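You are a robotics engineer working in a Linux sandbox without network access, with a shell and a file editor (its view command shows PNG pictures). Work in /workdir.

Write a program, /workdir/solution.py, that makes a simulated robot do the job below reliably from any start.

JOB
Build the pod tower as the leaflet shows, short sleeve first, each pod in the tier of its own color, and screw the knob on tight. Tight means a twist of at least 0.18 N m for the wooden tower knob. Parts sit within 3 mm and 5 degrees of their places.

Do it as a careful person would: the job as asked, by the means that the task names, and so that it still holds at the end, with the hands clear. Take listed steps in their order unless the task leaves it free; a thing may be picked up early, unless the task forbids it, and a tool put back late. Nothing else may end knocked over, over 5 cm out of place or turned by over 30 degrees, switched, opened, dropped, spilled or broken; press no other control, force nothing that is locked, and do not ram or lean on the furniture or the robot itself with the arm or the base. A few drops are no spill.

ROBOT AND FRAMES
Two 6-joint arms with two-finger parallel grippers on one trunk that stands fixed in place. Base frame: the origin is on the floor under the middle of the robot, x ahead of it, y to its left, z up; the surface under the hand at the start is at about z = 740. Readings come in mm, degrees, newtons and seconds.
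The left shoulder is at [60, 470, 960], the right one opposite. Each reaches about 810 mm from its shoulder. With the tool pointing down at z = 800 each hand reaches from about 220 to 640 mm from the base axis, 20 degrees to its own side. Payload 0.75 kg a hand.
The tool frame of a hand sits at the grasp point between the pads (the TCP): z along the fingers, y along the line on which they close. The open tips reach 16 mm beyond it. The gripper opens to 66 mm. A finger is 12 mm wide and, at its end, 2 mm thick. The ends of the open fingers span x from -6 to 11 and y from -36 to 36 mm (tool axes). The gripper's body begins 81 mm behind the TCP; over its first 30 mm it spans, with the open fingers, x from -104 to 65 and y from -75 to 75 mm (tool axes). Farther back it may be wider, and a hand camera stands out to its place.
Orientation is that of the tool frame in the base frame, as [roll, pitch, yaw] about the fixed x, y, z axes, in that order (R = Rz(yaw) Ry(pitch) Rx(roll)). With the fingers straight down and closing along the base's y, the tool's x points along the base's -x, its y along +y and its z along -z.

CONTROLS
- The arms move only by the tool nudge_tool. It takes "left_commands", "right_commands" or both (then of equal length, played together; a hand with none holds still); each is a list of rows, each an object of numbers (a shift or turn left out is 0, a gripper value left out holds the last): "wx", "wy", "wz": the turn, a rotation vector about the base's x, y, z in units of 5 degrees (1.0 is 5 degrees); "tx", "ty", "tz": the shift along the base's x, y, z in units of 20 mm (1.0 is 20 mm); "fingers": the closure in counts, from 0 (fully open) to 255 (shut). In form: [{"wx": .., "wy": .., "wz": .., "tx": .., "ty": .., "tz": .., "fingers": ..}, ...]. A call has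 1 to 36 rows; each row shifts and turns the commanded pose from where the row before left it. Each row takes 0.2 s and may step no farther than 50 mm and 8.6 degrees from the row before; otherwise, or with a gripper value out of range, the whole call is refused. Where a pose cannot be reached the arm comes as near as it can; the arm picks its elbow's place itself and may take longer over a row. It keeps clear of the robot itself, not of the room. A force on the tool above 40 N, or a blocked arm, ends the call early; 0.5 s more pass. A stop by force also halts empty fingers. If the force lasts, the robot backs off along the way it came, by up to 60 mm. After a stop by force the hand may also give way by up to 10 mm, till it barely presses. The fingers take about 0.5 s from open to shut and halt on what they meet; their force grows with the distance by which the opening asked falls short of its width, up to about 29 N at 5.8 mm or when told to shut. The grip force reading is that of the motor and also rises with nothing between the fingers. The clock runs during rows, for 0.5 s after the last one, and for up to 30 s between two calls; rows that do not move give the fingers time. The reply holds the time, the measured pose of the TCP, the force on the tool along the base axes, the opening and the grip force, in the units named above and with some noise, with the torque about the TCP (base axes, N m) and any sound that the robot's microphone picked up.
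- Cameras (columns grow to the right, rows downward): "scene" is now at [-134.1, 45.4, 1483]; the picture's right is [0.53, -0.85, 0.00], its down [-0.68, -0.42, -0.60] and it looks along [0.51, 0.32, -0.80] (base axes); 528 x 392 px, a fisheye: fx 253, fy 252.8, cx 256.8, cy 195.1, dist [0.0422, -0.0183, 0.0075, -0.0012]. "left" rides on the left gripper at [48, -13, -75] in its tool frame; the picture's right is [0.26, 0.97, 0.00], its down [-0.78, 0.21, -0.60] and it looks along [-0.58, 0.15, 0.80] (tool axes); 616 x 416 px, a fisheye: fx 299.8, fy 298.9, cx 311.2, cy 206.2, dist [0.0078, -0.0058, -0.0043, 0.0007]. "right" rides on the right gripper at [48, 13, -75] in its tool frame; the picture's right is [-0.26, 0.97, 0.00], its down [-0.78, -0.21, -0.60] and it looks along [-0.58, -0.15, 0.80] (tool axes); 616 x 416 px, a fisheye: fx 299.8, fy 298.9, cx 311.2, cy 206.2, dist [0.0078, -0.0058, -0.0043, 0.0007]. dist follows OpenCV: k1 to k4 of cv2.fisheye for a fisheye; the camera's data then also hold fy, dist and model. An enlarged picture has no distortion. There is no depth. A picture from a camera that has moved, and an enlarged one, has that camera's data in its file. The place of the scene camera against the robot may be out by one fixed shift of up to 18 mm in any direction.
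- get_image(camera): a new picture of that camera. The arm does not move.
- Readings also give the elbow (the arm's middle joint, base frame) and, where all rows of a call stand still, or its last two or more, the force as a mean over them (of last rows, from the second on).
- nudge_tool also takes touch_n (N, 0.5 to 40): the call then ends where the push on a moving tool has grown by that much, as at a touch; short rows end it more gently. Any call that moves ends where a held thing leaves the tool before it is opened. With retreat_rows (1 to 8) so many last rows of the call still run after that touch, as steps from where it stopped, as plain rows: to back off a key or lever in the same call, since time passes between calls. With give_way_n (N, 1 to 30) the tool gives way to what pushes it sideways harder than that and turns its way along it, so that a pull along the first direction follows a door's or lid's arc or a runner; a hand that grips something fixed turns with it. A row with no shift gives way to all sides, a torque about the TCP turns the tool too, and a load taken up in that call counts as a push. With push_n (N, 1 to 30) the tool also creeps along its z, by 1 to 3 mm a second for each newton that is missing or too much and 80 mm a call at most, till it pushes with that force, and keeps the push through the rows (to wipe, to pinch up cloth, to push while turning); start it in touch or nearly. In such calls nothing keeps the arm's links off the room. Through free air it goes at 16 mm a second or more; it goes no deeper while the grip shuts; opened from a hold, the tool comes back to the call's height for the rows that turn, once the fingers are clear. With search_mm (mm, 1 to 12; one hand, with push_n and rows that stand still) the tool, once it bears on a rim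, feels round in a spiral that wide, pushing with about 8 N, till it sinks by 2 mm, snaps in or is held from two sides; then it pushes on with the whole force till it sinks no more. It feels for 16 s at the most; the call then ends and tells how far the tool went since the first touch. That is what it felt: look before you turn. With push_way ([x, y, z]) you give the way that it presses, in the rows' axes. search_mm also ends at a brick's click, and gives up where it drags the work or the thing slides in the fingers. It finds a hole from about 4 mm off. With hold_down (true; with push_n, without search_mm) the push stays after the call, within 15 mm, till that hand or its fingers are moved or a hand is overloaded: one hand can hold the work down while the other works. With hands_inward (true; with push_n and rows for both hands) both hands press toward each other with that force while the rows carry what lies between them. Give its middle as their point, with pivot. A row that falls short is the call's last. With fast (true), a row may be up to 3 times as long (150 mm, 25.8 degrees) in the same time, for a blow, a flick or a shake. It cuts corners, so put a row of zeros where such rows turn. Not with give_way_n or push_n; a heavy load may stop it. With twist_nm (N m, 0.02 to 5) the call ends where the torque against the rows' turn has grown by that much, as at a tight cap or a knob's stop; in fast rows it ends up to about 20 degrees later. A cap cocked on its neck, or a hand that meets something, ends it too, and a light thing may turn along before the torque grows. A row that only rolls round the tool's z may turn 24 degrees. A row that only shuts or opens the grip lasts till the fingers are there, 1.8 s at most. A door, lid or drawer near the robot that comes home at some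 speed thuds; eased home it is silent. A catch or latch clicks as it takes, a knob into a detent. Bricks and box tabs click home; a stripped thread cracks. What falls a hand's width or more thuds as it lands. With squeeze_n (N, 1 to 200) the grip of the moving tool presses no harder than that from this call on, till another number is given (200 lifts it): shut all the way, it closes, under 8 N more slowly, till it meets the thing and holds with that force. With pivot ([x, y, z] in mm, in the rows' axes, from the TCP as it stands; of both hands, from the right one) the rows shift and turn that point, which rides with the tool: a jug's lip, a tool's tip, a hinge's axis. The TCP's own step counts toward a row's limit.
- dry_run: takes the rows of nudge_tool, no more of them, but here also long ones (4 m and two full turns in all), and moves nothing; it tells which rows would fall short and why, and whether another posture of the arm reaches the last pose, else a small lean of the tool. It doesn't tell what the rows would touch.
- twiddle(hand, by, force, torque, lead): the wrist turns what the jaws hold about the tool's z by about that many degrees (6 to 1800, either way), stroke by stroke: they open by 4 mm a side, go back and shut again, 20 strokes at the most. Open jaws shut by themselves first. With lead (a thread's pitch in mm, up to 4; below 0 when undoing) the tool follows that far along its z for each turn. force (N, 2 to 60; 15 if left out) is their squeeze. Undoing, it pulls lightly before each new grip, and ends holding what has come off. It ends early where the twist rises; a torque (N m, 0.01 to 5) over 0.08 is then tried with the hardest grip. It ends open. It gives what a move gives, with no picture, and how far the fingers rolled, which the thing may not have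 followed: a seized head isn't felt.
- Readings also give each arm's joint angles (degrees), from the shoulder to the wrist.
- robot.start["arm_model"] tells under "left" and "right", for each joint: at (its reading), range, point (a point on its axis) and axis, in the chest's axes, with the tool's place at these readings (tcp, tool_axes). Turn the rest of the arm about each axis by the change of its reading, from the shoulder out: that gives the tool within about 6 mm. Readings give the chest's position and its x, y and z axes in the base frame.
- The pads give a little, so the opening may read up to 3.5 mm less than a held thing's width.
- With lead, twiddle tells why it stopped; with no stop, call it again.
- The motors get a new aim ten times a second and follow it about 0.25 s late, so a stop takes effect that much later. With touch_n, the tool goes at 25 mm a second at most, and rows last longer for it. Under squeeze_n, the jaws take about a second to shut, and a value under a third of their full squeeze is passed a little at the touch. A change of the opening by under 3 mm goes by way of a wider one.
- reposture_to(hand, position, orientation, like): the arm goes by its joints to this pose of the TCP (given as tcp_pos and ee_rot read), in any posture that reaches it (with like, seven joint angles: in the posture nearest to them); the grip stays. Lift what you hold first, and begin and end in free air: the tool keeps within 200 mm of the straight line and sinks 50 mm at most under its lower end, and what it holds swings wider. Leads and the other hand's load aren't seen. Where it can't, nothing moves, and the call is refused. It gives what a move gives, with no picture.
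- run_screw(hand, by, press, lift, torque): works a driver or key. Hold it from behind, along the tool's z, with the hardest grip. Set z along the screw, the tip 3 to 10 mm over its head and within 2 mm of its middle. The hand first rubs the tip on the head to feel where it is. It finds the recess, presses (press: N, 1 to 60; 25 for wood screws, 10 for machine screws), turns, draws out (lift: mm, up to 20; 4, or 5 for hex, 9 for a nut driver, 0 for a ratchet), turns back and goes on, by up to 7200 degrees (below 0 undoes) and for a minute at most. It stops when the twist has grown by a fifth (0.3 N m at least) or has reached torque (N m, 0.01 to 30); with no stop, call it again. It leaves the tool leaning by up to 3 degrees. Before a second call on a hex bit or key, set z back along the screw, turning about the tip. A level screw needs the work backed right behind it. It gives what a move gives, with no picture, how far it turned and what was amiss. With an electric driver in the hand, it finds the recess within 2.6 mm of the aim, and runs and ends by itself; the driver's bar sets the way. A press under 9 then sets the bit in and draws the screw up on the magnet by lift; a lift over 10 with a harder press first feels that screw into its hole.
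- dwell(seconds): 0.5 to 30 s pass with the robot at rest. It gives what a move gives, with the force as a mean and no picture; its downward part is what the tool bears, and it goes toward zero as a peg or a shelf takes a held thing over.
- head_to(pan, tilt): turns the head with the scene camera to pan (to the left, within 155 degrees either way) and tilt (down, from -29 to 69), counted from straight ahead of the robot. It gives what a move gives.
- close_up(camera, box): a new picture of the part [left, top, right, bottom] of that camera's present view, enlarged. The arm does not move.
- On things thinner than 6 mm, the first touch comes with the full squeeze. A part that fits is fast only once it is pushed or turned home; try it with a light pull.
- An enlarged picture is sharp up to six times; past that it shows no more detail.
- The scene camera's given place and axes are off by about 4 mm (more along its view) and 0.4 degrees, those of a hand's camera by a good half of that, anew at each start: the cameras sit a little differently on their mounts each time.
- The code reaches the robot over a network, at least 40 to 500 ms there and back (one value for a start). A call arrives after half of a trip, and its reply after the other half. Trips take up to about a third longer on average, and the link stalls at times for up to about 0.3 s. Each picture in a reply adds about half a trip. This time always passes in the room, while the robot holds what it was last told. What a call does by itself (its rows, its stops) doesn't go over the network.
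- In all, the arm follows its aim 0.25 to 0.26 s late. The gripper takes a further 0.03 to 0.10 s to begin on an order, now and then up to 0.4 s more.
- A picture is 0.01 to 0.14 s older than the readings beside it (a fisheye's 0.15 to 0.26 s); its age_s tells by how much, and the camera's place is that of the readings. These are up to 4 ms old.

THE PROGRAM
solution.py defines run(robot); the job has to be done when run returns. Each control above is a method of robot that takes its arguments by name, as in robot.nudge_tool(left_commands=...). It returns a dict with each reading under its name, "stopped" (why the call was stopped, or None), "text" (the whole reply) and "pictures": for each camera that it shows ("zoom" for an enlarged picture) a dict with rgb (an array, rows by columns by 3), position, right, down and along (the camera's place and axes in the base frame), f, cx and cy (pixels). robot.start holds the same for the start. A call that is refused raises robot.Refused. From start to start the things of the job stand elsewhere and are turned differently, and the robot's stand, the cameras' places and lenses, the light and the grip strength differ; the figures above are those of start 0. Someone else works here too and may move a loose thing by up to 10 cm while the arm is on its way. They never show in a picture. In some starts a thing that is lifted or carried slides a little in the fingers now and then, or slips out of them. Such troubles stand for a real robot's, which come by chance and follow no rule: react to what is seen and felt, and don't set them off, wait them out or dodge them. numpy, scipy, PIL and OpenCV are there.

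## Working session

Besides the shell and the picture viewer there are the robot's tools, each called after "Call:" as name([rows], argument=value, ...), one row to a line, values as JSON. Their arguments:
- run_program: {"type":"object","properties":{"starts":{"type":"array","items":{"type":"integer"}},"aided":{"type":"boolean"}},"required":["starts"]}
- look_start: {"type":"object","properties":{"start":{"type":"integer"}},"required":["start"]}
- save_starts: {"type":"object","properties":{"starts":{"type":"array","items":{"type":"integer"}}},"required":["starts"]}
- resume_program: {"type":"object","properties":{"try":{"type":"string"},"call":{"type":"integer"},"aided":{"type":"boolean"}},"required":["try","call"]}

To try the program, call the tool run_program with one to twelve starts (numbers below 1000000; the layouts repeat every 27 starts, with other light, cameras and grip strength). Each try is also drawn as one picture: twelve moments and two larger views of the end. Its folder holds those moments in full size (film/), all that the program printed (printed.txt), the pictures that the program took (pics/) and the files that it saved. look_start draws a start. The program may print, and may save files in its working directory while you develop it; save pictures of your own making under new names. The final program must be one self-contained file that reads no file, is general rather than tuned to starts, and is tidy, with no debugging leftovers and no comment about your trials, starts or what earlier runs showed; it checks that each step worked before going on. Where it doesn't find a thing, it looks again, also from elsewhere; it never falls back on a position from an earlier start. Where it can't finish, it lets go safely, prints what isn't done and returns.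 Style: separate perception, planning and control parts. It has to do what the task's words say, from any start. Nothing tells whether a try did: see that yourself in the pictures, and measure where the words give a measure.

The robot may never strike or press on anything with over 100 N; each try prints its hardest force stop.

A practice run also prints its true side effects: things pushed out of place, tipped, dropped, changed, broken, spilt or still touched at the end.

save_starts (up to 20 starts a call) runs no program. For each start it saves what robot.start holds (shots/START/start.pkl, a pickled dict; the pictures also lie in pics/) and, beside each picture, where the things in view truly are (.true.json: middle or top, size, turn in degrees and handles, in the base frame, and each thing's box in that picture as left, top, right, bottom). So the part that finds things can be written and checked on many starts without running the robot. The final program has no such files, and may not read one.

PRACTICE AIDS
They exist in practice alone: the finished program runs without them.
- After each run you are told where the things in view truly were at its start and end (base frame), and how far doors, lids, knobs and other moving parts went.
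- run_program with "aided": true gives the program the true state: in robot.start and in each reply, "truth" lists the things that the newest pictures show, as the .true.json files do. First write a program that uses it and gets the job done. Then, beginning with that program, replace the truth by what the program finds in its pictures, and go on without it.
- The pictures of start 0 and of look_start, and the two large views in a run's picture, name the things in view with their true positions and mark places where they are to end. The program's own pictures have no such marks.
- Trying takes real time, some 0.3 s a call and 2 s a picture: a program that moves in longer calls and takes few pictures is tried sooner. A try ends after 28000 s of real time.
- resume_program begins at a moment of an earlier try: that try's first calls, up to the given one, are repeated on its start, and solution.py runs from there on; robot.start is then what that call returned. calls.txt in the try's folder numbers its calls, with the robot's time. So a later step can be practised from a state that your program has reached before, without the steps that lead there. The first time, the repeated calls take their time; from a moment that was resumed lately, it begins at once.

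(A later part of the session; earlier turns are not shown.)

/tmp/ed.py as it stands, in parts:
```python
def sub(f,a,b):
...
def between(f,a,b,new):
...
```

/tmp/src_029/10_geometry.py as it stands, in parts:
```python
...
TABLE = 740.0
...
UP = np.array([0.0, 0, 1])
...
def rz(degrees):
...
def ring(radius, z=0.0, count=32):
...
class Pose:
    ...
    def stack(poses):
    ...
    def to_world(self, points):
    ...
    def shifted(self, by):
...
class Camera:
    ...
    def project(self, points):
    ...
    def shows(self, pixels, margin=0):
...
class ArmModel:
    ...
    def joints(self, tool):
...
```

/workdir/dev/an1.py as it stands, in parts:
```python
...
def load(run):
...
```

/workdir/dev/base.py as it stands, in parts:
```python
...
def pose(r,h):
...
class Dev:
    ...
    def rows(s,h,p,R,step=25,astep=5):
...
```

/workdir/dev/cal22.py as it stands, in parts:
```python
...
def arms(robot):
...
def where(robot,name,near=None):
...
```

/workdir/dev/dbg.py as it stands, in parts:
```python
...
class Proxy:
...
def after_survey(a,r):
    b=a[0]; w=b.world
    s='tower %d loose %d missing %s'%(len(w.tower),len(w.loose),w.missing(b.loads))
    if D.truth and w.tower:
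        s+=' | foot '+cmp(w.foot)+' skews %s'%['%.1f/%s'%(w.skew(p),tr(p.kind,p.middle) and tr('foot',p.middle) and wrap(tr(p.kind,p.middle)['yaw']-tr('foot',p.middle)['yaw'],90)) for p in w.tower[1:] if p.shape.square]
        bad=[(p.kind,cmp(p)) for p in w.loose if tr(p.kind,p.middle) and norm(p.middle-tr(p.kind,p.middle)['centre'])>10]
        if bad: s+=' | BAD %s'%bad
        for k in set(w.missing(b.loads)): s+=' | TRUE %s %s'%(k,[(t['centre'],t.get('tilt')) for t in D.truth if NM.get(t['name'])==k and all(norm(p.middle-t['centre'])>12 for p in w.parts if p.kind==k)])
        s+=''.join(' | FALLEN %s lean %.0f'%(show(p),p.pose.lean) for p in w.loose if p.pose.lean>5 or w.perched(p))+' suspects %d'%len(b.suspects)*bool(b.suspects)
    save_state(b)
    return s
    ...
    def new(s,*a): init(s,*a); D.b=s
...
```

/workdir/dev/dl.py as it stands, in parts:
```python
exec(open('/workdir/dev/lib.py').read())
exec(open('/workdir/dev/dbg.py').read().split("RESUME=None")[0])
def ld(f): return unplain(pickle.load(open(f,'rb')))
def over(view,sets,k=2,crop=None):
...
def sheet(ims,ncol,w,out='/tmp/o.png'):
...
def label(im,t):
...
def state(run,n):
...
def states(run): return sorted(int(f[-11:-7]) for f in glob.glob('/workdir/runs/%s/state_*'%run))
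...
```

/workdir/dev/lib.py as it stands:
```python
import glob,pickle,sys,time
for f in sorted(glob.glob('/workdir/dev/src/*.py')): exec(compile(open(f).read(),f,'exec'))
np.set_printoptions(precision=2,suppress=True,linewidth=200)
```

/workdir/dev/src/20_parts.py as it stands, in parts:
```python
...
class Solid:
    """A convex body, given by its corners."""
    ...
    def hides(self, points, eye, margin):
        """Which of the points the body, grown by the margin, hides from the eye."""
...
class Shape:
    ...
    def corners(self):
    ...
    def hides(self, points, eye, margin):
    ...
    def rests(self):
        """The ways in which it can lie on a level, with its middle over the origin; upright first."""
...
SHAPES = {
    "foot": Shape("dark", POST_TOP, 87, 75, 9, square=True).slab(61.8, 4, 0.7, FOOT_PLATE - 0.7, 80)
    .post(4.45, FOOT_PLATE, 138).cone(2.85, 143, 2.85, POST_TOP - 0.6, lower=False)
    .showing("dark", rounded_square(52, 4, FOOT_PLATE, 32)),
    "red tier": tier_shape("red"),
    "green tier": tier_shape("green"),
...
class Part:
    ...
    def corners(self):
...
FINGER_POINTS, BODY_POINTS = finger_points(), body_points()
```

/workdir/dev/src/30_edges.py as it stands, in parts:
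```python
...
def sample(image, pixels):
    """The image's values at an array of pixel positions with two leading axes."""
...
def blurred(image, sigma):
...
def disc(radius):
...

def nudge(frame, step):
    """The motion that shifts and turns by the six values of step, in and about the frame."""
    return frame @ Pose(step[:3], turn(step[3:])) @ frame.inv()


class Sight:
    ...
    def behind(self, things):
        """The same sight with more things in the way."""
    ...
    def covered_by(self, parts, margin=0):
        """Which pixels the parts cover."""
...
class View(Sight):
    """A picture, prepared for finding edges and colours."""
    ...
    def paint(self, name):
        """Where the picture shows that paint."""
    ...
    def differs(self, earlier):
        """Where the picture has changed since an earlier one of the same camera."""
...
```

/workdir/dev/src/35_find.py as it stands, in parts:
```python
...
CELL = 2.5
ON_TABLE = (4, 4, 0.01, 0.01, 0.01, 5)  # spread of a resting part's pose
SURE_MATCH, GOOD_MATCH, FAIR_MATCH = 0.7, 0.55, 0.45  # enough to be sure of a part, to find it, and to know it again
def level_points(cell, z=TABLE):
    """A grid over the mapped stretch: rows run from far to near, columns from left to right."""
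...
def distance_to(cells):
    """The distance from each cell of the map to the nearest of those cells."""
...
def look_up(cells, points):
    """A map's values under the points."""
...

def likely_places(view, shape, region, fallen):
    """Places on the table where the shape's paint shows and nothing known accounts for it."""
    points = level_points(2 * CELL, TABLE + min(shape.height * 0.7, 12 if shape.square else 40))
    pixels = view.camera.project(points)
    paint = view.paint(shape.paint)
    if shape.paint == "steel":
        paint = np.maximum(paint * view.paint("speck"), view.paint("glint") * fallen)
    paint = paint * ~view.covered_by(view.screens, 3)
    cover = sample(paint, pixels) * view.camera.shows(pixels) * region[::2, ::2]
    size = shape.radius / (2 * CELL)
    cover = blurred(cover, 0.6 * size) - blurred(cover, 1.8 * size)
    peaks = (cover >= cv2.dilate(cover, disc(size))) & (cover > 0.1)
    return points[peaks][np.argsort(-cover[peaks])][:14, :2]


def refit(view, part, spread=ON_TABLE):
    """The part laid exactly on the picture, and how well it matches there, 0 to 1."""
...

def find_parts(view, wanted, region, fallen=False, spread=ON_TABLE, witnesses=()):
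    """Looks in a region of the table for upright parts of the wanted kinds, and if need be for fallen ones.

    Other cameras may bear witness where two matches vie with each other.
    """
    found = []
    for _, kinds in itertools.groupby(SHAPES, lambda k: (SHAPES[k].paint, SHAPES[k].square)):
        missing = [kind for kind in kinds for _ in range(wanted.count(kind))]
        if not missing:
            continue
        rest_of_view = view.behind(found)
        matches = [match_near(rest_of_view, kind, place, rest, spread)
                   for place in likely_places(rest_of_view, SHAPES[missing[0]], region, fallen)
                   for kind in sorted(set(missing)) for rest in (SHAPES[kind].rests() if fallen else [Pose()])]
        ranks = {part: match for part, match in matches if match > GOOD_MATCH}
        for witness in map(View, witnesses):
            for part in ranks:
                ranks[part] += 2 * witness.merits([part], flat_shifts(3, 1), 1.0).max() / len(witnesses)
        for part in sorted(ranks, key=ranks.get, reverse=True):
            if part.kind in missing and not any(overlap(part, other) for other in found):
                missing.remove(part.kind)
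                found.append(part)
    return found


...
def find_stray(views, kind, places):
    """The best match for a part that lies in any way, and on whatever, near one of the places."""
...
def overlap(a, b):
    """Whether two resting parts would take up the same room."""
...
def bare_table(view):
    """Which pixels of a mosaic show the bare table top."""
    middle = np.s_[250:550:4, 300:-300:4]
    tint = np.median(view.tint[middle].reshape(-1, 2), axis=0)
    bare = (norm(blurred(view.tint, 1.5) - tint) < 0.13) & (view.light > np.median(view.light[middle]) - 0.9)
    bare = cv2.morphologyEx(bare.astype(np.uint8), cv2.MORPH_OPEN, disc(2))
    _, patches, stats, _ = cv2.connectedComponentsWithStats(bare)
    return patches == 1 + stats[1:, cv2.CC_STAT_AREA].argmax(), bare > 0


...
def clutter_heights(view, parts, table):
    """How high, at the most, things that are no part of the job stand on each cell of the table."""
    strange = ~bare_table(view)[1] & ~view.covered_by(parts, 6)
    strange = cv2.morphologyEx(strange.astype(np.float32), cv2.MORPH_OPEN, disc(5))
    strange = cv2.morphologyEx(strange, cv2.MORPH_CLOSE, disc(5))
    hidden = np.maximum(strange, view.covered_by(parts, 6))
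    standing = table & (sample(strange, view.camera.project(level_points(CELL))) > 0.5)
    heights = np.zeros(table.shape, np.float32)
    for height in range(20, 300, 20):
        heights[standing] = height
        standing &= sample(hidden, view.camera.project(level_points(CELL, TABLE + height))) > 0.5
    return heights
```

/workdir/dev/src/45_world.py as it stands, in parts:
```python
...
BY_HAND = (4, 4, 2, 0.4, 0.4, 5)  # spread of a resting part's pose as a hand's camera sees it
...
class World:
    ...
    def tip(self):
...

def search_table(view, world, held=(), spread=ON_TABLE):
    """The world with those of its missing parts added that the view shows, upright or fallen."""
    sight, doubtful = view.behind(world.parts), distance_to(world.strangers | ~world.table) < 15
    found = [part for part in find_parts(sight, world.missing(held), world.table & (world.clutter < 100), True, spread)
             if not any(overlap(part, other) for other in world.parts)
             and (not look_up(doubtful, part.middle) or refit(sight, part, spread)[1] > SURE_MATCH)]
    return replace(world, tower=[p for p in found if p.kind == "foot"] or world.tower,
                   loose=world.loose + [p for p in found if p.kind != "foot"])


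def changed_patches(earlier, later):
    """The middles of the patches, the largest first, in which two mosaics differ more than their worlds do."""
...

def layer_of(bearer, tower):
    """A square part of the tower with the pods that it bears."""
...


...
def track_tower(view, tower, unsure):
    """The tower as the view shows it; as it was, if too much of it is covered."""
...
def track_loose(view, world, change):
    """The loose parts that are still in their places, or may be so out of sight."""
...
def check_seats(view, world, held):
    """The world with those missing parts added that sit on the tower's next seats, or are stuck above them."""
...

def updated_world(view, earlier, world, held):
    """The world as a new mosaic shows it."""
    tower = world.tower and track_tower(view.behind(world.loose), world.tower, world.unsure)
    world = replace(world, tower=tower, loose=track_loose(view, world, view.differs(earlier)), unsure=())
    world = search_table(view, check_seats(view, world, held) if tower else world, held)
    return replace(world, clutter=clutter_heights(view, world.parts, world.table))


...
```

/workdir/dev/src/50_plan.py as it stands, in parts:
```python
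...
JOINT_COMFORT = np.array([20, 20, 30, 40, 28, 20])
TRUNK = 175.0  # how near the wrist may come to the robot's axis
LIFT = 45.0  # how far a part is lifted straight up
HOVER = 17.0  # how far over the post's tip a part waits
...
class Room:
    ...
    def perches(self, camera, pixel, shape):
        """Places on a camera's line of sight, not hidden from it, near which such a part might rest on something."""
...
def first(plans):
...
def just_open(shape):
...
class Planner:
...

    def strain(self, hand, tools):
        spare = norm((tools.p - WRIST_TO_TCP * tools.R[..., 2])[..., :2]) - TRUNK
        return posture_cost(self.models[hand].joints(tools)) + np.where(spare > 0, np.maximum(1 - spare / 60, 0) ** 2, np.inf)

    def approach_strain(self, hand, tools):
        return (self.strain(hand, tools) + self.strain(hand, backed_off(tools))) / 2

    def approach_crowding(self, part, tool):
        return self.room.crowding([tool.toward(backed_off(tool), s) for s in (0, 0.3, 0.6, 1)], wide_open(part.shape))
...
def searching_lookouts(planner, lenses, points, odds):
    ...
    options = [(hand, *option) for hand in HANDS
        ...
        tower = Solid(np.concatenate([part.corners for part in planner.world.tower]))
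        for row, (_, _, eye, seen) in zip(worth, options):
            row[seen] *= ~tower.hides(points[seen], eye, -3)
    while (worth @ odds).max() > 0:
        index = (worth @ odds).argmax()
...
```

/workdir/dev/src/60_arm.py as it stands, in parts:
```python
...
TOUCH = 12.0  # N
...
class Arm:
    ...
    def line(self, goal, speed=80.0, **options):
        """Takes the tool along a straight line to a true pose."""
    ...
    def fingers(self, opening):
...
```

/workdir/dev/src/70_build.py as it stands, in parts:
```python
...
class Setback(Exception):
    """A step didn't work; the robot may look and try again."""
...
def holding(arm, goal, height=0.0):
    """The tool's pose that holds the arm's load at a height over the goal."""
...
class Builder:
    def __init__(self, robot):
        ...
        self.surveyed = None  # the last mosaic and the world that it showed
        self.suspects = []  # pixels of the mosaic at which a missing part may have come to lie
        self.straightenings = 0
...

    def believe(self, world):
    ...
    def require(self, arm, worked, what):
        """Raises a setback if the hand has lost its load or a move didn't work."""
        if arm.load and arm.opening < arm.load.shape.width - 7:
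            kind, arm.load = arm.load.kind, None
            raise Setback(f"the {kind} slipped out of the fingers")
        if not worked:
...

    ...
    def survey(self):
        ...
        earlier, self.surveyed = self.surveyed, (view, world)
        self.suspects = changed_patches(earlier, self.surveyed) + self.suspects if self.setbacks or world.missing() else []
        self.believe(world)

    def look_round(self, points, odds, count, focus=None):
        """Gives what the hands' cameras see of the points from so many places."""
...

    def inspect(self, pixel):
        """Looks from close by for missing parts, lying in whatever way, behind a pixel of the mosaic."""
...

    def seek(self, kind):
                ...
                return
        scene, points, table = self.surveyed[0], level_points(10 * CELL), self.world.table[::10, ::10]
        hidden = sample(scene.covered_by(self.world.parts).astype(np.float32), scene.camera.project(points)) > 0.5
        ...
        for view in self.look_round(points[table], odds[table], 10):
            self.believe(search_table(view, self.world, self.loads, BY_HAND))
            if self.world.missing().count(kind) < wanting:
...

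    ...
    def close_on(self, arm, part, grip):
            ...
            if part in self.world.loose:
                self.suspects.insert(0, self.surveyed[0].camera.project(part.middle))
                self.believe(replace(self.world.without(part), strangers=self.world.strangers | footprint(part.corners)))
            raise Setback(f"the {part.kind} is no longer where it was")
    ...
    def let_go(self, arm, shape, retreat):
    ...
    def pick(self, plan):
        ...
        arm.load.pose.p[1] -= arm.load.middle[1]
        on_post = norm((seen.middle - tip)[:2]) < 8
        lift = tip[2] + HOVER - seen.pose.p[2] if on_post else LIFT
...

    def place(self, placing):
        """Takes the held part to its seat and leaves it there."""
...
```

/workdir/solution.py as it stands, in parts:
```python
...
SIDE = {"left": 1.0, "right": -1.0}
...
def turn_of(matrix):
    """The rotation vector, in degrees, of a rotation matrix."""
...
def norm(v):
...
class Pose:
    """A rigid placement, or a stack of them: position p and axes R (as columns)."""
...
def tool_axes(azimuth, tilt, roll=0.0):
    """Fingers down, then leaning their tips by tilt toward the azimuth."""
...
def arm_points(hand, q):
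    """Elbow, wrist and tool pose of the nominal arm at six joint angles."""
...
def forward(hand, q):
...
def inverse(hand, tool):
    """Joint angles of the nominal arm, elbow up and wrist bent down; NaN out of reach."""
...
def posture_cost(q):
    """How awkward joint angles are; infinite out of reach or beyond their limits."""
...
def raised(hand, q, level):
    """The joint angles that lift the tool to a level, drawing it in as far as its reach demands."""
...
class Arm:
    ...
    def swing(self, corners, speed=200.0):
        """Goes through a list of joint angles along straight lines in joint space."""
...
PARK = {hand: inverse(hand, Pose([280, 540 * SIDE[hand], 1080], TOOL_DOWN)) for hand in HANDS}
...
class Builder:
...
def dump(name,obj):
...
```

```bash
cd /workdir; cat > /tmp/a.py <<'E'
exec(open('/workdir/dev/dl.py').read())
ims=[]
st=state('032_start118',68); v=View(st['scene']); p=[p for p in st['world'].loose if p.pose.lean>5][0]
v0=View(state('032_start118',states('032_start118')[0])['scene'])
print(refit(v,p)[1], v.differs(v0)[v.covered_by([p])].mean())
ims.append(over(v,[([p],(255,0,0))],2,200))
st=state('032_start117',591); v=View(st['scene']); ims.append(over(v,[(st['world'].tower[-1:],(255,0,0))],2,200))
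for n in (601,611):
    (views,kind,places),(part,m),truth=ld('/workdir/runs/032_start117/stray_%04d.pkl'%n)
    print(places)
    for v in views[1:]: ims.append(label(over(v,[([part],(255,0,0))],1),str(n)))
sheet(ims,4,360)
E
python /tmp/a.py
```

```text
0.7647058823529411 0.0
[[357.6  95.6 895. ]
 [373.6  98.8 875. ]]
[[364.8  59.8 920. ]
 [381.7  61.9 900. ]
 [398.7  64.  880. ]]
```

View /tmp/o.png

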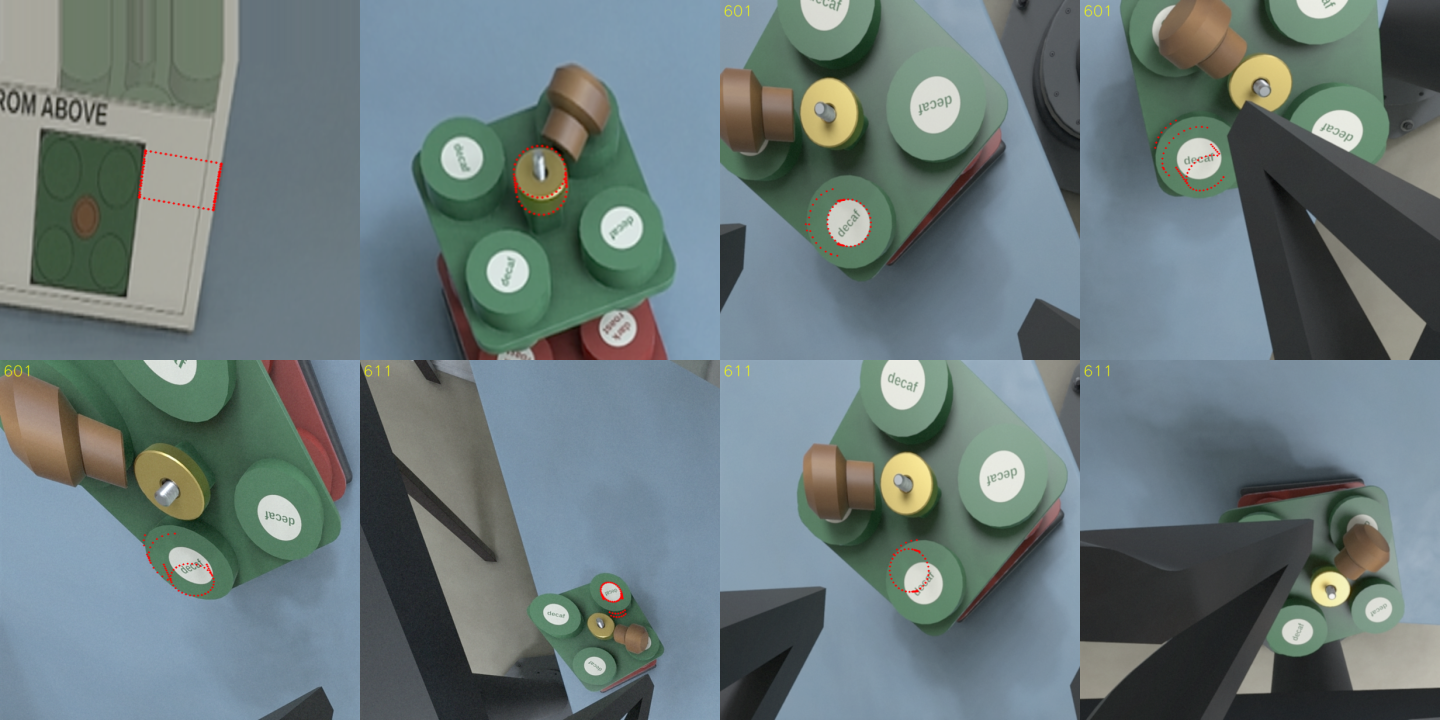

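```bash
cd /workdir; cat dev/src/*.py > solution.py; cat >> solution.py <<'E'

def run(robot):
    import pickle
    b=Builder(robot)
    for hand, arm in b.arms.items(): arm.swing([raised(hand, arm.q, 1080), PARK[hand]])
    rng=np.random.default_rng(1); out=[]
    for hand,arm in b.arms.items():
        n=0
        while n<450:
            place=np.array([rng.uniform(200,420),SIDE[hand]*rng.uniform(-260,300),rng.uniform(750,1000)])
            tool=Pose(place,tool_axes(rng.uniform(-180,180),rng.uniform(0,60),rng.choice([0,0,180,rng.uniform(-180,180)])))
            q=inverse(hand,tool)
            if not np.isfinite(posture_cost(q)): continue
            e,w,_=arm_points(hand,q)
            if norm(w[:2])<150 or (norm(w[:2])>260 and q[0]<62): continue
            n+=1
            mid=raised(hand,np.r_[min(q[0],40),q[1:]],1000); mid2=raised(hand,q,place[2]+60)
            path=[arm.q+s*(mid-arm.q) for s in np.linspace(0,1,9)[1:]]+[mid+s*(mid2-mid) for s in np.linspace(0,1,9)[1:]]+[mid2+s*(q-mid2) for s in np.linspace(0,1,5)[1:]]
            pose=forward(hand,arm.q); rows=[]
            for x in path:
                a=forward(hand,x); rows.append(dict(zip(("tx","ty","tz","wx","wy","wz"),np.r_[(a.p-pose.p)/20,turn_of(a.R@pose.R.T)/5].tolist()))); pose=a
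            try: r=robot.dry_run(**{hand+'_commands':rows}); out.append((hand,np.array(path),r['text']))
            except robot.Refused as e: out.append((hand,np.array(path),'REFUSED %s'%e))
    pickle.dump(out,open('dry.pkl','wb'))
E
```

```text
(no output)
```

Call:
run_program(starts=[0], aided=true)

```text
start 0: the program ran to its end; ended at 141 s after 904 calls; force stops 0; side effects: none; picture: runs/033_start0/film.png
truly, at the start (base frame, mm): pod tower foot middle [607.0, 110.0, 824.0], turned -94.0 degrees; red tower tier middle [601.0, 288.0, 752.0], turned -167.0 degrees; dark roast pod middle [344.0, 384.0, 762.0], turned 106.0 degrees; dark roast pod middle [287.0, -75.0, 762.0], turned -83.0 degrees; dark roast pod middle [377.0, 0.0, 762.0], turned -93.0 degrees; dark roast pod middle [452.0, 253.0, 762.0], turned 78.0 degrees; long spacer sleeve middle [366.0, 194.0, 767.0], turned 67.0 degrees; green tower tier middle [584.0, -127.0, 752.0], turned 7.0 degrees; decaf pod middle [405.0, -143.0, 762.0], turned -106.0 degrees; decaf pod middle [443.0, 133.0, 762.0], turned -41.0 degrees; decaf pod middle [488.0, 28.0, 762.0], turned 83.0 degrees; decaf pod middle [367.0, -224.0, 762.0], turned -61.0 degrees; brass ferrule middle [472.0, -131.0, 746.0], turned 154.0 degrees; wooden tower knob middle [346.0, 81.0, 757.0], turned -101.0 degrees
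truly, at the end (base frame, mm): pod tower foot middle [607.0, 110.0, 824.0], turned -94.0 degrees; short spacer sleeve middle [502.0, 135.0, 754.0], turned 3.0 degrees; red tower tier middle [601.0, 288.0, 752.0], turned -167.0 degrees; dark roast pod middle [344.0, 384.0, 762.0], turned 106.0 degrees; dark roast pod middle [287.0, -75.0, 762.0], turned -83.0 degrees; dark roast pod middle [377.0, 0.0, 762.0], turned -93.0 degrees; dark roast pod middle [452.0, 253.0, 762.0], turned 78.0 degrees; long spacer sleeve middle [366.0, 194.0, 767.0], turned 67.0 degrees; green tower tier middle [584.0, -127.0, 752.0], turned 7.0 degrees; decaf pod middle [405.0, -143.0, 762.0], turned -106.0 degrees; decaf pod middle [443.0, 133.0, 762.0], turned -41.0 degrees; decaf pod middle [488.0, 28.0, 762.0], turned 83.0 degrees; decaf pod middle [367.0, -224.0, 762.0], turned -61.0 degrees; brass ferrule middle [472.0, -131.0, 746.0], turned 154.0 degrees; wooden tower knob middle [346.0, 81.0, 757.0], turned -101.0 degrees; whole shallot middle [372.0, -451.0, 755.0], turned -20.0 degrees
truly, parts that move: brown mailer left front ear turns from 90 (shut) to 0 (open) degrees: -0 at the start, -0 to -0 on the way, -0 at the end
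```

```bash
cd /workdir; cat > /tmp/a.py <<'E'
exec(open('/workdir/dev/dl.py').read())
import re
out=pickle.load(open('/workdir/runs/033_start0/dry.pkl','rb'))
c=Counter(re.sub(r'[-\d.]+','#',t)[:200] for _,_,t in out)
for k,v in c.most_common(8): print(v,k)
print([t for _,_,t in out if 'body' in t][0][:900])
E
python /tmp/a.py
```

```text
765 every row is in reach
15 left hand would fall short: row # (row #: the arm would meet the robot's body; short by # mm and # degrees; no clear posture reaches the last pose from here; it does with the tool turned by [#, #, #] 
15 right hand would fall short: row # (row #: the arm would meet the robot's body; short by # mm and # degrees; no clear posture reaches the last pose from here; it does with the tool turned by [#, #, #]
14 left hand would fall short: row #, #, #, #, # (row #: the arm would meet the robot's body; short by # mm and # degrees; no clear posture reaches the last pose from here)
13 right hand would fall short: row #, # (row #: the arm would meet the robot's body; short by # mm and # degrees; no clear posture reaches the last pose from here; it does with the tool turned by [#, #,
12 left hand would fall short: row #, # (row #: the arm would meet the robot's body; short by # mm and # degrees; no clear posture reaches the last pose from here; it does with the tool turned by [#, #, 
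12 right hand would fall short: row #, #, #, #, # (row #: the arm would meet the robot's body; short by # mm and # degrees; no clear posture reaches the last pose from here)
8 left hand would fall short: row #, #, # (row #: the arm would meet the robot's body; short by # mm and # degrees; no clear posture reaches the last pose from here; it does with the tool turned by [#, 
left hand would fall short: row 17, 18, 19, 20 (row 17: the arm would meet the robot's body; short by 13.0 mm and 1.0 degrees; no clear posture reaches the last pose from here)
```

```bash
cd /workdir; cat > /tmp/a.py <<'E'
exec(open('/workdir/dev/dl.py').read())
import re
out=pickle.load(open('/workdir/runs/033_start0/dry.pkl','rb'))
S=[]
for hand,path,t in out:
    if 'in reach' in t[:30]: S+=[(hand,q,0,0) for q in path[14:]]
    elif 'body' in t:
        m=re.search(r'\(row (\d+):.*?short by ([\d.]+)',t); k=int(m[1])-1
        S.append((hand,path[k],1,float(m[2]))); S+=[(hand,q,0,0) for q in path[14:k]]
pickle.dump(S,open('/tmp/S.pkl','wb'))
E=[];W=[];T=[];M=[];y=np.array([s[2] for s in S]); Q=np.array([s[1] for s in S])
for hand,q,b,sh in S:
    e,w,t=arm_points(hand,q); f=np.array([1,SIDE[hand],1]); E.append(e*f);W.append(w*f);T.append(t.p*f)
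    P=t.to_world(BODY_POINTS)*f; M.append(P[norm(P[:,:2]).argmin()])
E,W,T,M=map(np.array,(E,W,T,M))
import matplotlib; matplotlib.use('Agg'); import matplotlib.pyplot as plt
fig,ax=plt.subplots(2,3,figsize=(15,10))
for a,(X,i,j,n) in zip(ax.ravel(),((E,0,1,'elbow xy'),(E,0,2,'elbow xz'),(W,0,1,'wrist xy'),(np.c_[norm(W[:,:2]),W[:,2]],0,1,'wrist r z'),(M,0,1,'body xy'),(Q,0,1,'q0 q1'))):
    a.plot(X[y==0,i],X[y==0,j],'.',c='0.6',ms=2); a.plot(X[y==1,i],X[y==1,j],'r.'); a.set_title(n)
plt.tight_layout(); plt.savefig('/tmp/o.png',dpi=80)
E
python /tmp/a.py 2>&1 | tail -3
```

```text
    import matplotlib; matplotlib.use('Agg'); import matplotlib.pyplot as plt
    ^^^^^^^^^^^^^^^^^
ModuleNotFoundError: No module named 'matplotlib'
```

View /tmp/o.png

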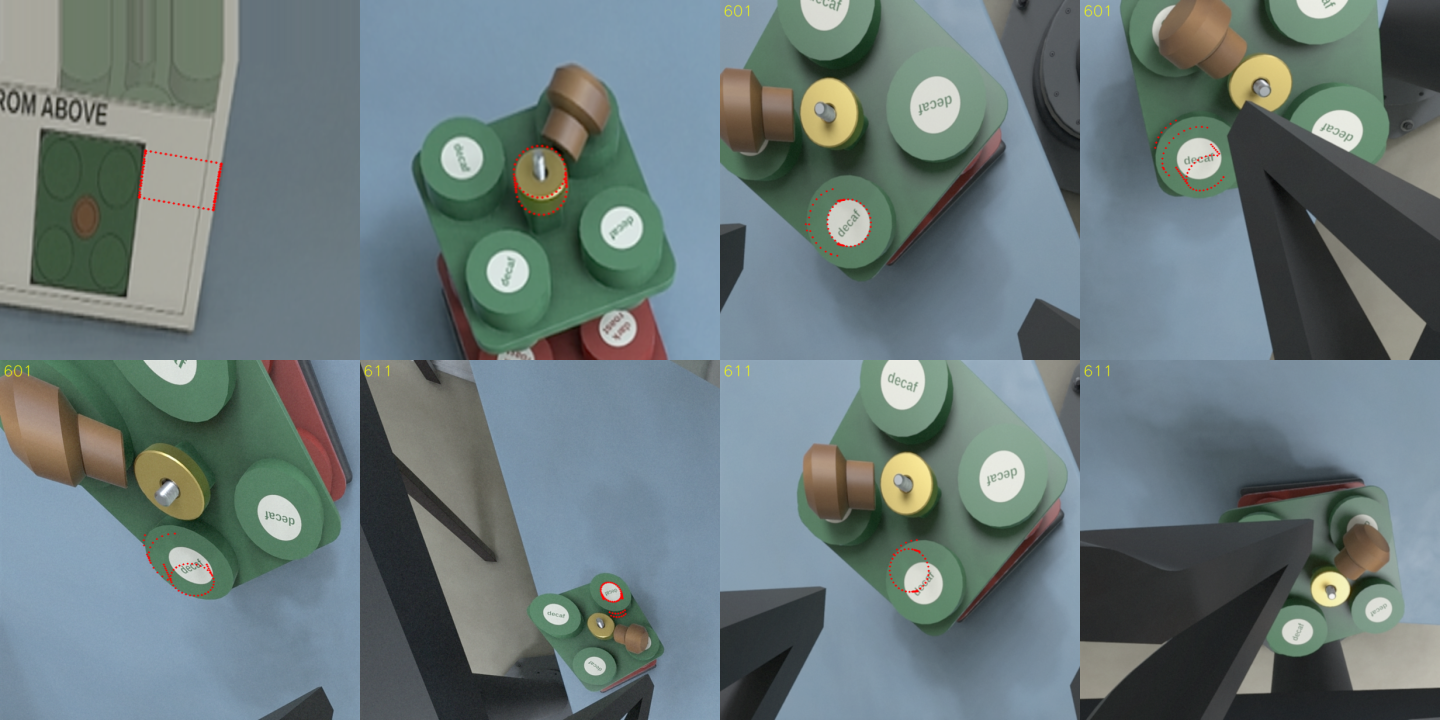

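```bash
cd /workdir; cat >> dev/dl.py <<'E'
def scat(x,y,c,name,w=460):
    im=np.full((w,w,3),255,np.uint8); lo=np.array([x.min(),y.min()]); hi=np.array([x.max(),y.max()])
    f=lambda a,b:(int(40+(a-lo[0])/(hi[0]-lo[0])*(w-50)),int(w-25-(b-lo[1])/(hi[1]-lo[1])*(w-45)))
    for t in np.linspace(0,1,6):
        v=lo+t*(hi-lo); p=f(*v); cv2.line(im,(p[0],0),(p[0],w),(230,230,230)); cv2.line(im,(0,p[1]),(w,p[1]),(230,230,230))
        cv2.putText(im,'%.0f'%v[0],(p[0]-20,w-5),0,0.4,(0,0,0)); cv2.putText(im,'%.0f'%v[1],(0,p[1]+4),0,0.4,(0,0,0))
    for k in np.argsort(c): cv2.circle(im,f(x[k],y[k]),2 if c[k] else 1,(255,0,0) if c[k] else (150,150,150),-1)
    cv2.putText(im,name,(60,14),0,0.5,(0,0,255)); return im
E
sed -i '/^import matplotlib/,$d' /tmp/a.py; cat >> /tmp/a.py <<'E'
sheet([scat(X[:,i],X[:,j],y,n) for X,i,j,n in ((E,0,1,'elbow xy'),(E,0,2,'elbow xz'),(W,0,1,'wrist xy'),(np.c_[norm(W[:,:2]),W[:,2]],0,1,'wrist r z'),(M,0,1,'body xy'),(Q,0,1,'q0 q1'))],3,460)
E
python /tmp/a.py
```

```text
(no output)
```

View /tmp/o.png

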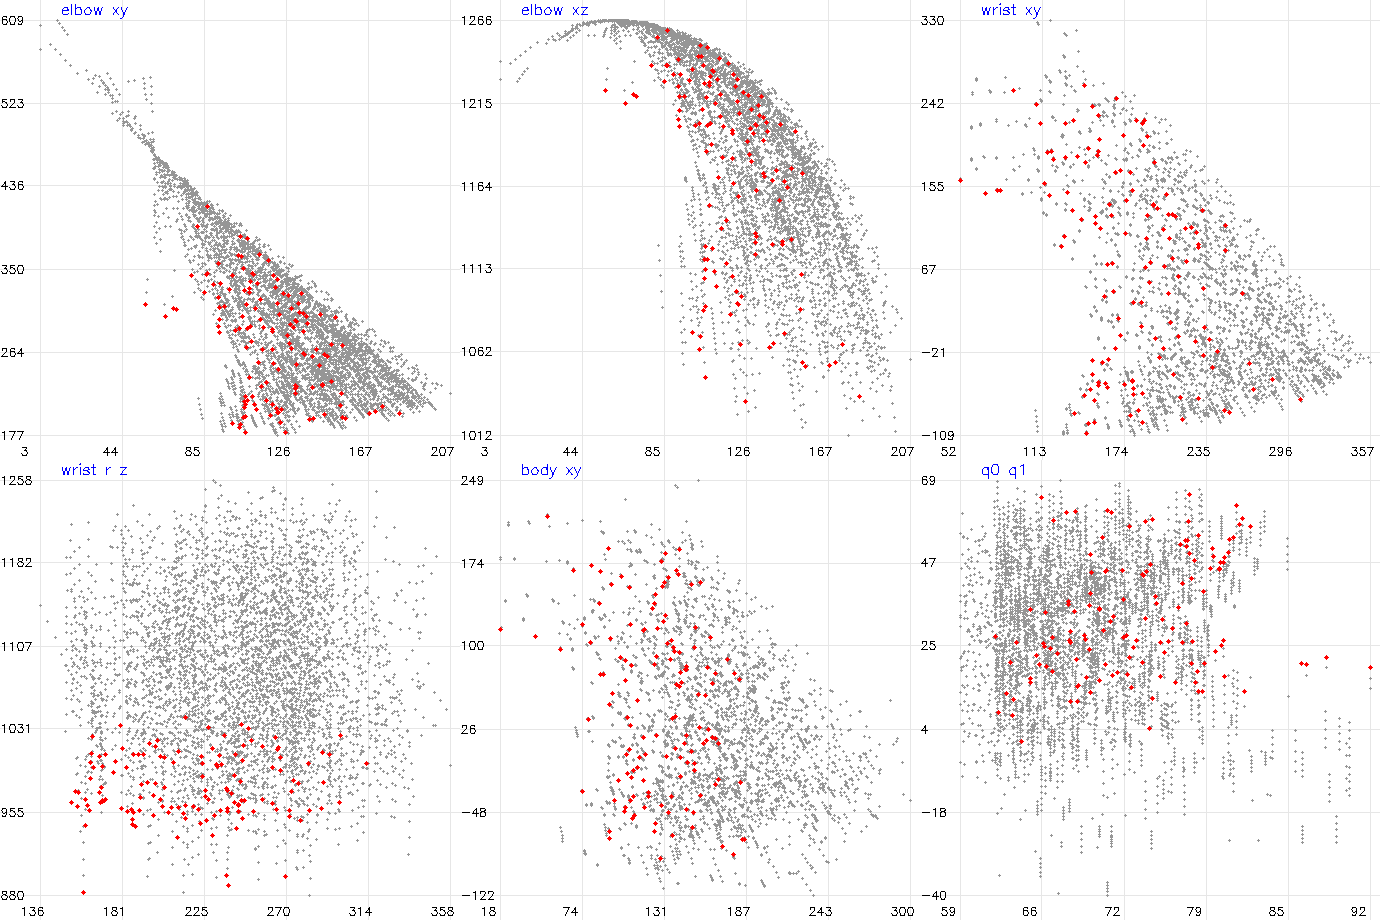

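```bash
cd /workdir; cat > /tmp/a.py <<'E'
exec(open('/workdir/dev/dl.py').read())
S=pickle.load(open('/tmp/S.pkl','rb')); y=np.array([s[2] for s in S])>0
tools=Pose.stack([forward(h,q) for h,q,*_ in S]); keep=tools.p[:,2]<950; tools=tools[keep]; y=y[keep]; print(len(y),y.sum())
best=[]
for name,pts in (('body',Solid(BODY_POINTS).corners[ConvexHull(BODY_POINTS).vertices]),('motor',np.array([[-114.,0,-110]])),('motor+cam',np.array([[-114.,0,-110],[67,0,-90]])),('m+rail',np.array([[-114.,0,-110],[67,0,-90],[0,75,-92],[0,-75,-92]]))):
    P=np.einsum('nij,kj->nki',tools.R,pts)+tools.p[:,None]
    res=[]
    for Y in (0,50,100,150,200,250):
        for Z in (700,780,820,860,900,940,1000):
          for X in (-50,0,50,100):
            d=norm(np.maximum(np.stack([P[...,0]-X,abs(P[...,1])-Y,P[...,2]-Z],-1),0)).min(1)
            thr=np.percentile(d[y],97); res.append((((d<=thr)&~y).sum(),X,Y,Z,round(thr,1),round(d[y].max(),1),round(np.percentile(d[~y],1),1)))
    print(name,len(pts),sorted(res)[:4])
E
python /tmp/a.py
```

```text
3378 134
body 22 [(np.int64(611), 100, 200, 860, np.float64(71.1), np.float64(103.0), np.float64(14.4)), (np.int64(626), 100, 250, 860, np.float64(71.1), np.float64(103.0), np.float64(13.9)), (np.int64(641), 50, 200, 820, np.float64(132.7), np.float64(167.0), np.float64(69.8)), (np.int64(645), 50, 150, 820, np.float64(134.0), np.float64(167.0), np.float64(74.7))]
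motor 1 [(np.int64(1272), 100, 250, 700, np.float64(321.1), np.float64(328.5), np.float64(159.1)), (np.int64(1292), 100, 250, 780, np.float64(258.3), np.float64(268.5), np.float64(89.0)), (np.int64(1301), 50, 200, 700, np.float64(349.5), np.float64(360.2), np.float64(179.8)), (np.int64(1302), 50, 250, 700, np.float64(349.5), np.float64(358.4), np.float64(178.9))]
motor+cam 2 [(np.int64(1338), 100, 200, 780, np.float64(182.3), np.float64(213.7), np.float64(85.5)), (np.int64(1346), 100, 250, 780, np.float64(182.3), np.float64(213.7), np.float64(85.3)), (np.int64(1363), 50, 100, 780, np.float64(219.1), np.float64(259.7), np.float64(123.9)), (np.int64(1394), 100, 200, 820, np.float64(156.9), np.float64(199.7), np.float64(55.2))]
m+rail 4 [(np.int64(721), -50, 150, 780, np.float64(255.5), np.float64(289.3), np.float64(185.6)), (np.int64(732), -50, 200, 780, np.float64(254.9), np.float64(289.3), np.float64(183.7)), (np.int64(734), 100, 200, 860, np.float64(93.8), np.float64(119.3), np.float64(26.8)), (np.int64(740), 50, 150, 820, np.float64(155.3), np.float64(182.6), np.float64(87.6))]
```

```bash
cd /workdir; cat > /tmp/a.py <<'E'
exec(open('/workdir/dev/dl.py').read())
from scipy.optimize import minimize
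S=pickle.load(open('/tmp/S.pkl','rb')); y=np.array([s[2] for s in S])>0
tools=Pose.stack([forward(h,q) for h,q,*_ in S]); keep=tools.p[:,2]<950; tools=tools[keep]; y=y[keep]
sh=np.array([s[3] for s in S])[keep]
pts=np.array([[-114.,0,-110],[67,0,-90],[0,75,-92],[0,-75,-92],[0,0,-200],[0,0,0],[0,0,-140]])
P=np.einsum('nij,kj->nki',tools.R,pts)+tools.p[:,None]
def dist(v,kind):
    X,Y,Z=v[:3]
    if kind=='box': o=np.stack([P[...,0]-X,abs(P[...,1])-Y,P[...,2]-Z],-1)
    else: o=np.stack([np.hypot(P[...,0]-Y,P[...,1])-X,P[...,2]-Z],-1)
    return (norm(np.maximum(o,0))+np.minimum(o.max(-1),0)-np.r_[v[3:6],v[5],v[6:]]).min(1)
for kind,v0 in (('box',[100,200,860]),('box',[140,100,900]),('cyl',[150,0,880]),('cyl',[250,-100,860])):
    f=lambda v:(np.logaddexp(0,np.where(y,1,-1)*dist(v,kind)/4)*np.where(y,4,1)).sum()+1e-3*((v[3:]-30)**2).sum()
    r=minimize(f,np.r_[v0,[30]*6],method='Powell'); d=dist(r.x,kind)
    print(kind,r.x.round(0),round(r.fun),'missed',(y&(d>0)).sum(),'false',(~y&(d<0)).sum(),d[y].max(),d[~y].min())
E
python /tmp/a.py
```

```text
box [140. 944. 801.  46.  50.  77.  30.  82.  30.] 471 missed 24 false 104 10.268533951956783 -22.54561588136491
box [100. 402. 801.  69.  76. 119. 100.  30.  30.] 937 missed 36 false 138 37.18560260077929 -51.64615543900142
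cyl [1085. -965.  863.  -87.   26.   67.  111.   30.   30.] 984 missed 38 false 137 37.56928945402392 -67.0474840161111
cyl [ 9048. -8906.   785.    59.    62.    71.    30.    90.    30.] 442 missed 22 false 96 15.210720513827738 -23.79584095412409
```

```bash
cd /workdir; cp -r dev/src /tmp/src_032; cat > /tmp/e.py <<'E'
exec(open('/tmp/ed.py').read())
# stand
sub('50_plan.py','''TRUNK = 175.0  # how near the wrist may come to the robot's axis
''','''STAND = np.array([140.0, 795.0])  # x and z of the front edge of the robot's own stand
# Points of the wrist, motor, camera and rail in the tool's frame, and how near each may come to that edge.
BULGES = np.array([[0, 0, -200, 95], [-114, 0, -110, 62], [67, 0, -90, 65], [0, 75, -92, 82], [0, -75, -92, 82]])
''')
between('50_plan.py','    def strain(self','    def approach_strain','''    def strain(self, hand, tools):
        """How awkward the poses are for the arm; infinite where it can't take them."""
        bulges = tools.p[..., None, :] + BULGES[:, :3] @ np.swapaxes(tools.R, -1, -2)
        spare = (norm(np.maximum(bulges[..., ::2] - STAND, 0)) - BULGES[:, 3]).min(-1)
        cramped = np.where(spare > 0, np.maximum(1 - spare / 40, 0) ** 2, np.inf)
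        return posture_cost(self.models[hand].joints(tools)) + cramped

''')
sub('50_plan.py','''        for row, (_, _, eye, seen) in zip(worth, options):
            row[seen] *= ~tower.hides(points[seen], eye, -3)
''','''        beside = ~tower.hides(points, points + UP / 100, 3)
        for row, (_, _, eye, seen) in zip(worth, options):
            row[seen & beside] *= ~tower.hides(points[seen & beside], eye, -3)
''')
# fallen parts only where something changed
between('35_find.py','def likely_places','    size = shape.radius','''def likely_places(view, shape, region, upset):
    """Places on the table where the shape's paint shows and nothing known accounts for it."""
    points = level_points(2 * CELL, TABLE + min(shape.height * 0.7, 12 if shape.square else 40))
    pixels, bare = view.camera.project(points), ~view.covered_by(view.screens, 3)
    cover = sample(view.paint(shape.paint) * bare, pixels)
    if shape.paint == "steel":
        glints = sample(view.paint("glint") * bare, pixels) * upset[::2, ::2]
        cover = np.maximum(cover * sample(view.paint("speck"), pixels), glints)
    cover *= view.camera.shows(pixels) * region[::2, ::2]
''')
sub('35_find.py','''def find_parts(view, wanted, region, fallen=False, spread=ON_TABLE, witnesses=()):
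    """Looks in a region of the table for upright parts of the wanted kinds, and if need be for fallen ones.

    Other cameras may bear witness where two matches vie with each other.
    """
    found = []
''','''def find_parts(view, wanted, region, upset=False, spread=ON_TABLE, witnesses=()):
    """Looks in a region of the table for upright parts of the wanted kinds, and in its upset cells for fallen ones.

    Other cameras may bear witness where two matches vie with each other.
    """
    found, upset = [], region & upset
''')
sub('35_find.py','''SHAPES[missing[0]], region, fallen)
                   for kind in sorted(set(missing)) for rest in (SHAPES[kind].rests() if fallen else [Pose()])]''',
'''SHAPES[missing[0]], region, upset)
                   for kind in sorted(set(missing))
                   for rest in (SHAPES[kind].rests() if look_up(upset, place) else [Pose()])]''')
between('45_world.py','def search_table','def layer_of','''def search_table(view, world, held, upset, spread):
    """The world with those of its missing parts added that the view shows: upright, or fallen on upset cells."""
    sight, doubtful = view.behind(world.parts), distance_to(world.strangers | ~world.table) < 15
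    found = [part for part in find_parts(sight, world.missing(held), world.table & (world.clutter < 100), upset, spread)
             if not any(overlap(part, other) for other in world.parts)
             and (not look_up(doubtful, part.middle) or refit(sight, part, spread)[1] > SURE_MATCH)]
    return replace(world, tower=[p for p in found if p.kind == "foot"] or world.tower,
                   loose=world.loose + [p for p in found if p.kind != "foot"])


def unexplained_change(earlier, later):
    """The pixels in which two mosaics differ more than the worlds do that were seen in them."""
    (before, old), (after, new) = earlier, later
    fresh = [p for p in new.parts if all(p.kind != q.kind or norm(p.middle - q.middle) > 4 for q in old.parts)]
    explained = after.covered_by(fresh, 4) | (after.covered_by(old.parts, 8) & bare_table(after)[1])
    return opened(after.differs(before) & ~explained, 3)


def suspect_pixels(view, change, shape):
    """Where in a mosaic such a part may lie, judging by the change and its paint; the likeliest first."""
    size = max(shape.radius, shape.height / 2)
    density = blurred(change * (1 + view.paint(shape.paint)), 0.55 * size)
    peaks = (density >= cv2.dilate(density, disc(min(1.3 * size, 50)))) & (density > 0.15)
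    return np.argwhere(peaks)[np.argsort(-density[peaks]), ::-1]


''')
between('45_world.py','def updated_world','    return replace(world, clutter','''def updated_world(view, earlier, world, held):
    """The world as a new mosaic shows it."""
    tower, change = world.tower and track_tower(view.behind(world.loose), world.tower, world.unsure), view.differs(earlier)
    world = replace(world, tower=tower, loose=track_loose(view, world, change), unsure=())
    upset = distance_to(sample(opened(change, 2), view.camera.project(level_points(CELL, TABLE + 12))) > 0.5) < 20
    world = search_table(view, check_seats(view, world, held) if tower else world, held, upset, ON_TABLE)
''')
sub('30_edges.py','''def nudge(frame''','''def opened(mask, radius):
    """The mask, as ones and zeros, without its specks and slivers."""
    return cv2.morphologyEx(mask.astype(np.float32), cv2.MORPH_OPEN, disc(radius))


def nudge(frame''')
sub('35_find.py','bare = cv2.morphologyEx(bare.astype(np.uint8), cv2.MORPH_OPEN, disc(2))','bare = opened(bare, 2).astype(np.uint8)')
sub('35_find.py','''    strange = ~bare_table(view)[1] & ~view.covered_by(parts, 6)
    strange = cv2.morphologyEx(strange.astype(np.float32), cv2.MORPH_OPEN, disc(5))
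''','''    strange = opened(~bare_table(view)[1] & ~view.covered_by(parts, 6), 5)
''')
# builder
sub('70_build.py','self.suspects = []  # pixels of the mosaic at which a missing part may have come to lie','self.change = 0  # marks the pixels of the mosaic at which a missing part may have come to lie')
sub('70_build.py','''        self.suspects = changed_patches(earlier, self.surveyed) + self.suspects if self.setbacks or world.missing() else []
''','''        self.change = np.maximum(self.change, unexplained_change(earlier, self.surveyed))
        if not self.setbacks and not world.missing():
            self.change[:] = 0
''')
between('70_build.py','    def inspect(self','        scene, points, table =','''    def inspect(self, kind, pixel):
        """Looks from close by for a part, lying in whatever way, behind a pixel of the mosaic; tells if it's there."""
        scene, shape = self.surveyed[0], SHAPES[kind]
        places = self.planner.room.perches(scene.camera, pixel, shape)
        around = np.concatenate([ring(shape.radius + 35, count=8) + place for place in places])
        views = [scene, *self.look_round(places, np.ones(len(places)), 3, around)]
        part, match = find_stray([view.behind(self.world.parts) for view in views], kind, places)
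        if match > GOOD_MATCH:
            self.believe(self.world.found(part))
        return match > GOOD_MATCH

    def seek(self, kind):
        """Searches with the hands' cameras, first where the scene camera saw a change or can't see at all."""
        wanting = self.world.missing().count(kind)
        if any(self.inspect(kind, pixel) for pixel in suspect_pixels(self.surveyed[0], self.change, SHAPES[kind])[:3]):
            return
''')
sub('70_build.py','search_table(view, self.world, self.loads, BY_HAND)','search_table(view, self.world, self.loads, self.world.table, BY_HAND)')
sub('70_build.py','''                self.suspects.insert(0, self.surveyed[0].camera.project(part.middle))
''','''                self.change = np.maximum(self.change, self.surveyed[0].covered_by([part]) / 2)
''')
sub('70_build.py','''            kind, arm.load = arm.load.kind, None
            raise Setback(f"the {kind} slipped out of the fingers")''','''            load, arm.load = arm.load, None
            arm.fingers(just_open(load.shape))
            raise Setback(f"the {load.kind} slipped out of the fingers")''')
between('70_build.py','        on_post = norm((seen.middle','    def place(self','''        if norm((seen.middle - tip)[:2]) > 8:
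            self.require(arm, arm.line(arm.tool.shifted(LIFT * UP)), f"lift the {seen.kind}")
            return
        upright = Pose(seen.pose.p, rz(seen.pose.yaw))
        if not all(arm.line(holding(arm, upright, height), 30, contact=True, touch_n=TOUCH)
                   for height in (4, tip[2] + HOVER - upright.p[2])):
            self.let_go(arm, seen.shape, holding(arm, upright, tip[2] + HOVER - upright.p[2]))
            raise Setback(f"could not draw the {seen.kind} off the post")

''')
sub('/workdir/dev/dbg.py',"+' suspects %d'%len(b.suspects)*bool(b.suspects)","+' change %d'%np.sum(b.change)*bool(np.sum(b.change))")
E
python /tmp/e.py; cat /tmp/t8.py; sed -n '/def pick/,/def place/p' dev/src/70_build.py
```

```text
exec(open('/workdir/dev/dl.py').read())
ims=[]
for f in sorted(glob.glob('/tmp/fs/*')):
    cam,w,strangers,kind,t=ld(f); w.strangers=strangers; v=View(cam); t0=time.time()
    w2=search_table(v,w); new=[p for p in w2.loose if p not in w.loose]
    good=[p for p in new if p.kind==kind and norm(p.middle-t['centre'])<9 and abs(p.pose.lean-t['tilt'])<12]
    s=v.behind(w.parts)
    print(f[8:-4],kind,t['centre'],t['tilt'],'OK %.2f'%refit(s,good[0])[1] if good else 'MISS',['%s %s %.0f %.2f'%(p.kind,p.middle.round(),p.pose.lean,refit(s,p)[1]) for p in new if p not in good],'%.0fs'%(time.time()-t0),flush=True)
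    if not good:
        q=np.array(t['centre'][:2]); r=max((match_near(s,kind,q,rest) for rest in SHAPES[kind].rests()),key=lambda r:r[1])
        pl=likely_places(s,SHAPES[kind],w.table,True)
        ims.append(label(cv2.resize(over(v,[([r[0]],(255,255,0))],4,60),(300,300)),'%s %.2f p%.2f near %.0f'%(f[12:-4],r[1],s.painted(r[0])[0],norm(pl-q).min() if len(pl) else -1)))
if ims: sheet(ims,4,300)
    def pick(self, plan):
        arm, tip = self.arms[plan.placing.hand], self.world.tip
        seen = self.close_on(arm, plan.part, plan.grip)
        self.believe(self.world.without(plan.part))
        arm.load = seen.moved(arm.tool.inv())
        arm.load.pose.p[1] -= arm.load.middle[1]
        if norm((seen.middle - tip)[:2]) > 8:
            self.require(arm, arm.line(arm.tool.shifted(LIFT * UP)), f"lift the {seen.kind}")
            return
        upright = Pose(seen.pose.p, rz(seen.pose.yaw))
        if not all(arm.line(holding(arm, upright, height), 30, contact=True, touch_n=TOUCH)
                   for height in (4, tip[2] + HOVER - upright.p[2])):
            self.let_go(arm, seen.shape, holding(arm, upright, tip[2] + HOVER - upright.p[2]))
            raise Setback(f"could not draw the {seen.kind} off the post")

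    def place(self, placing):
```

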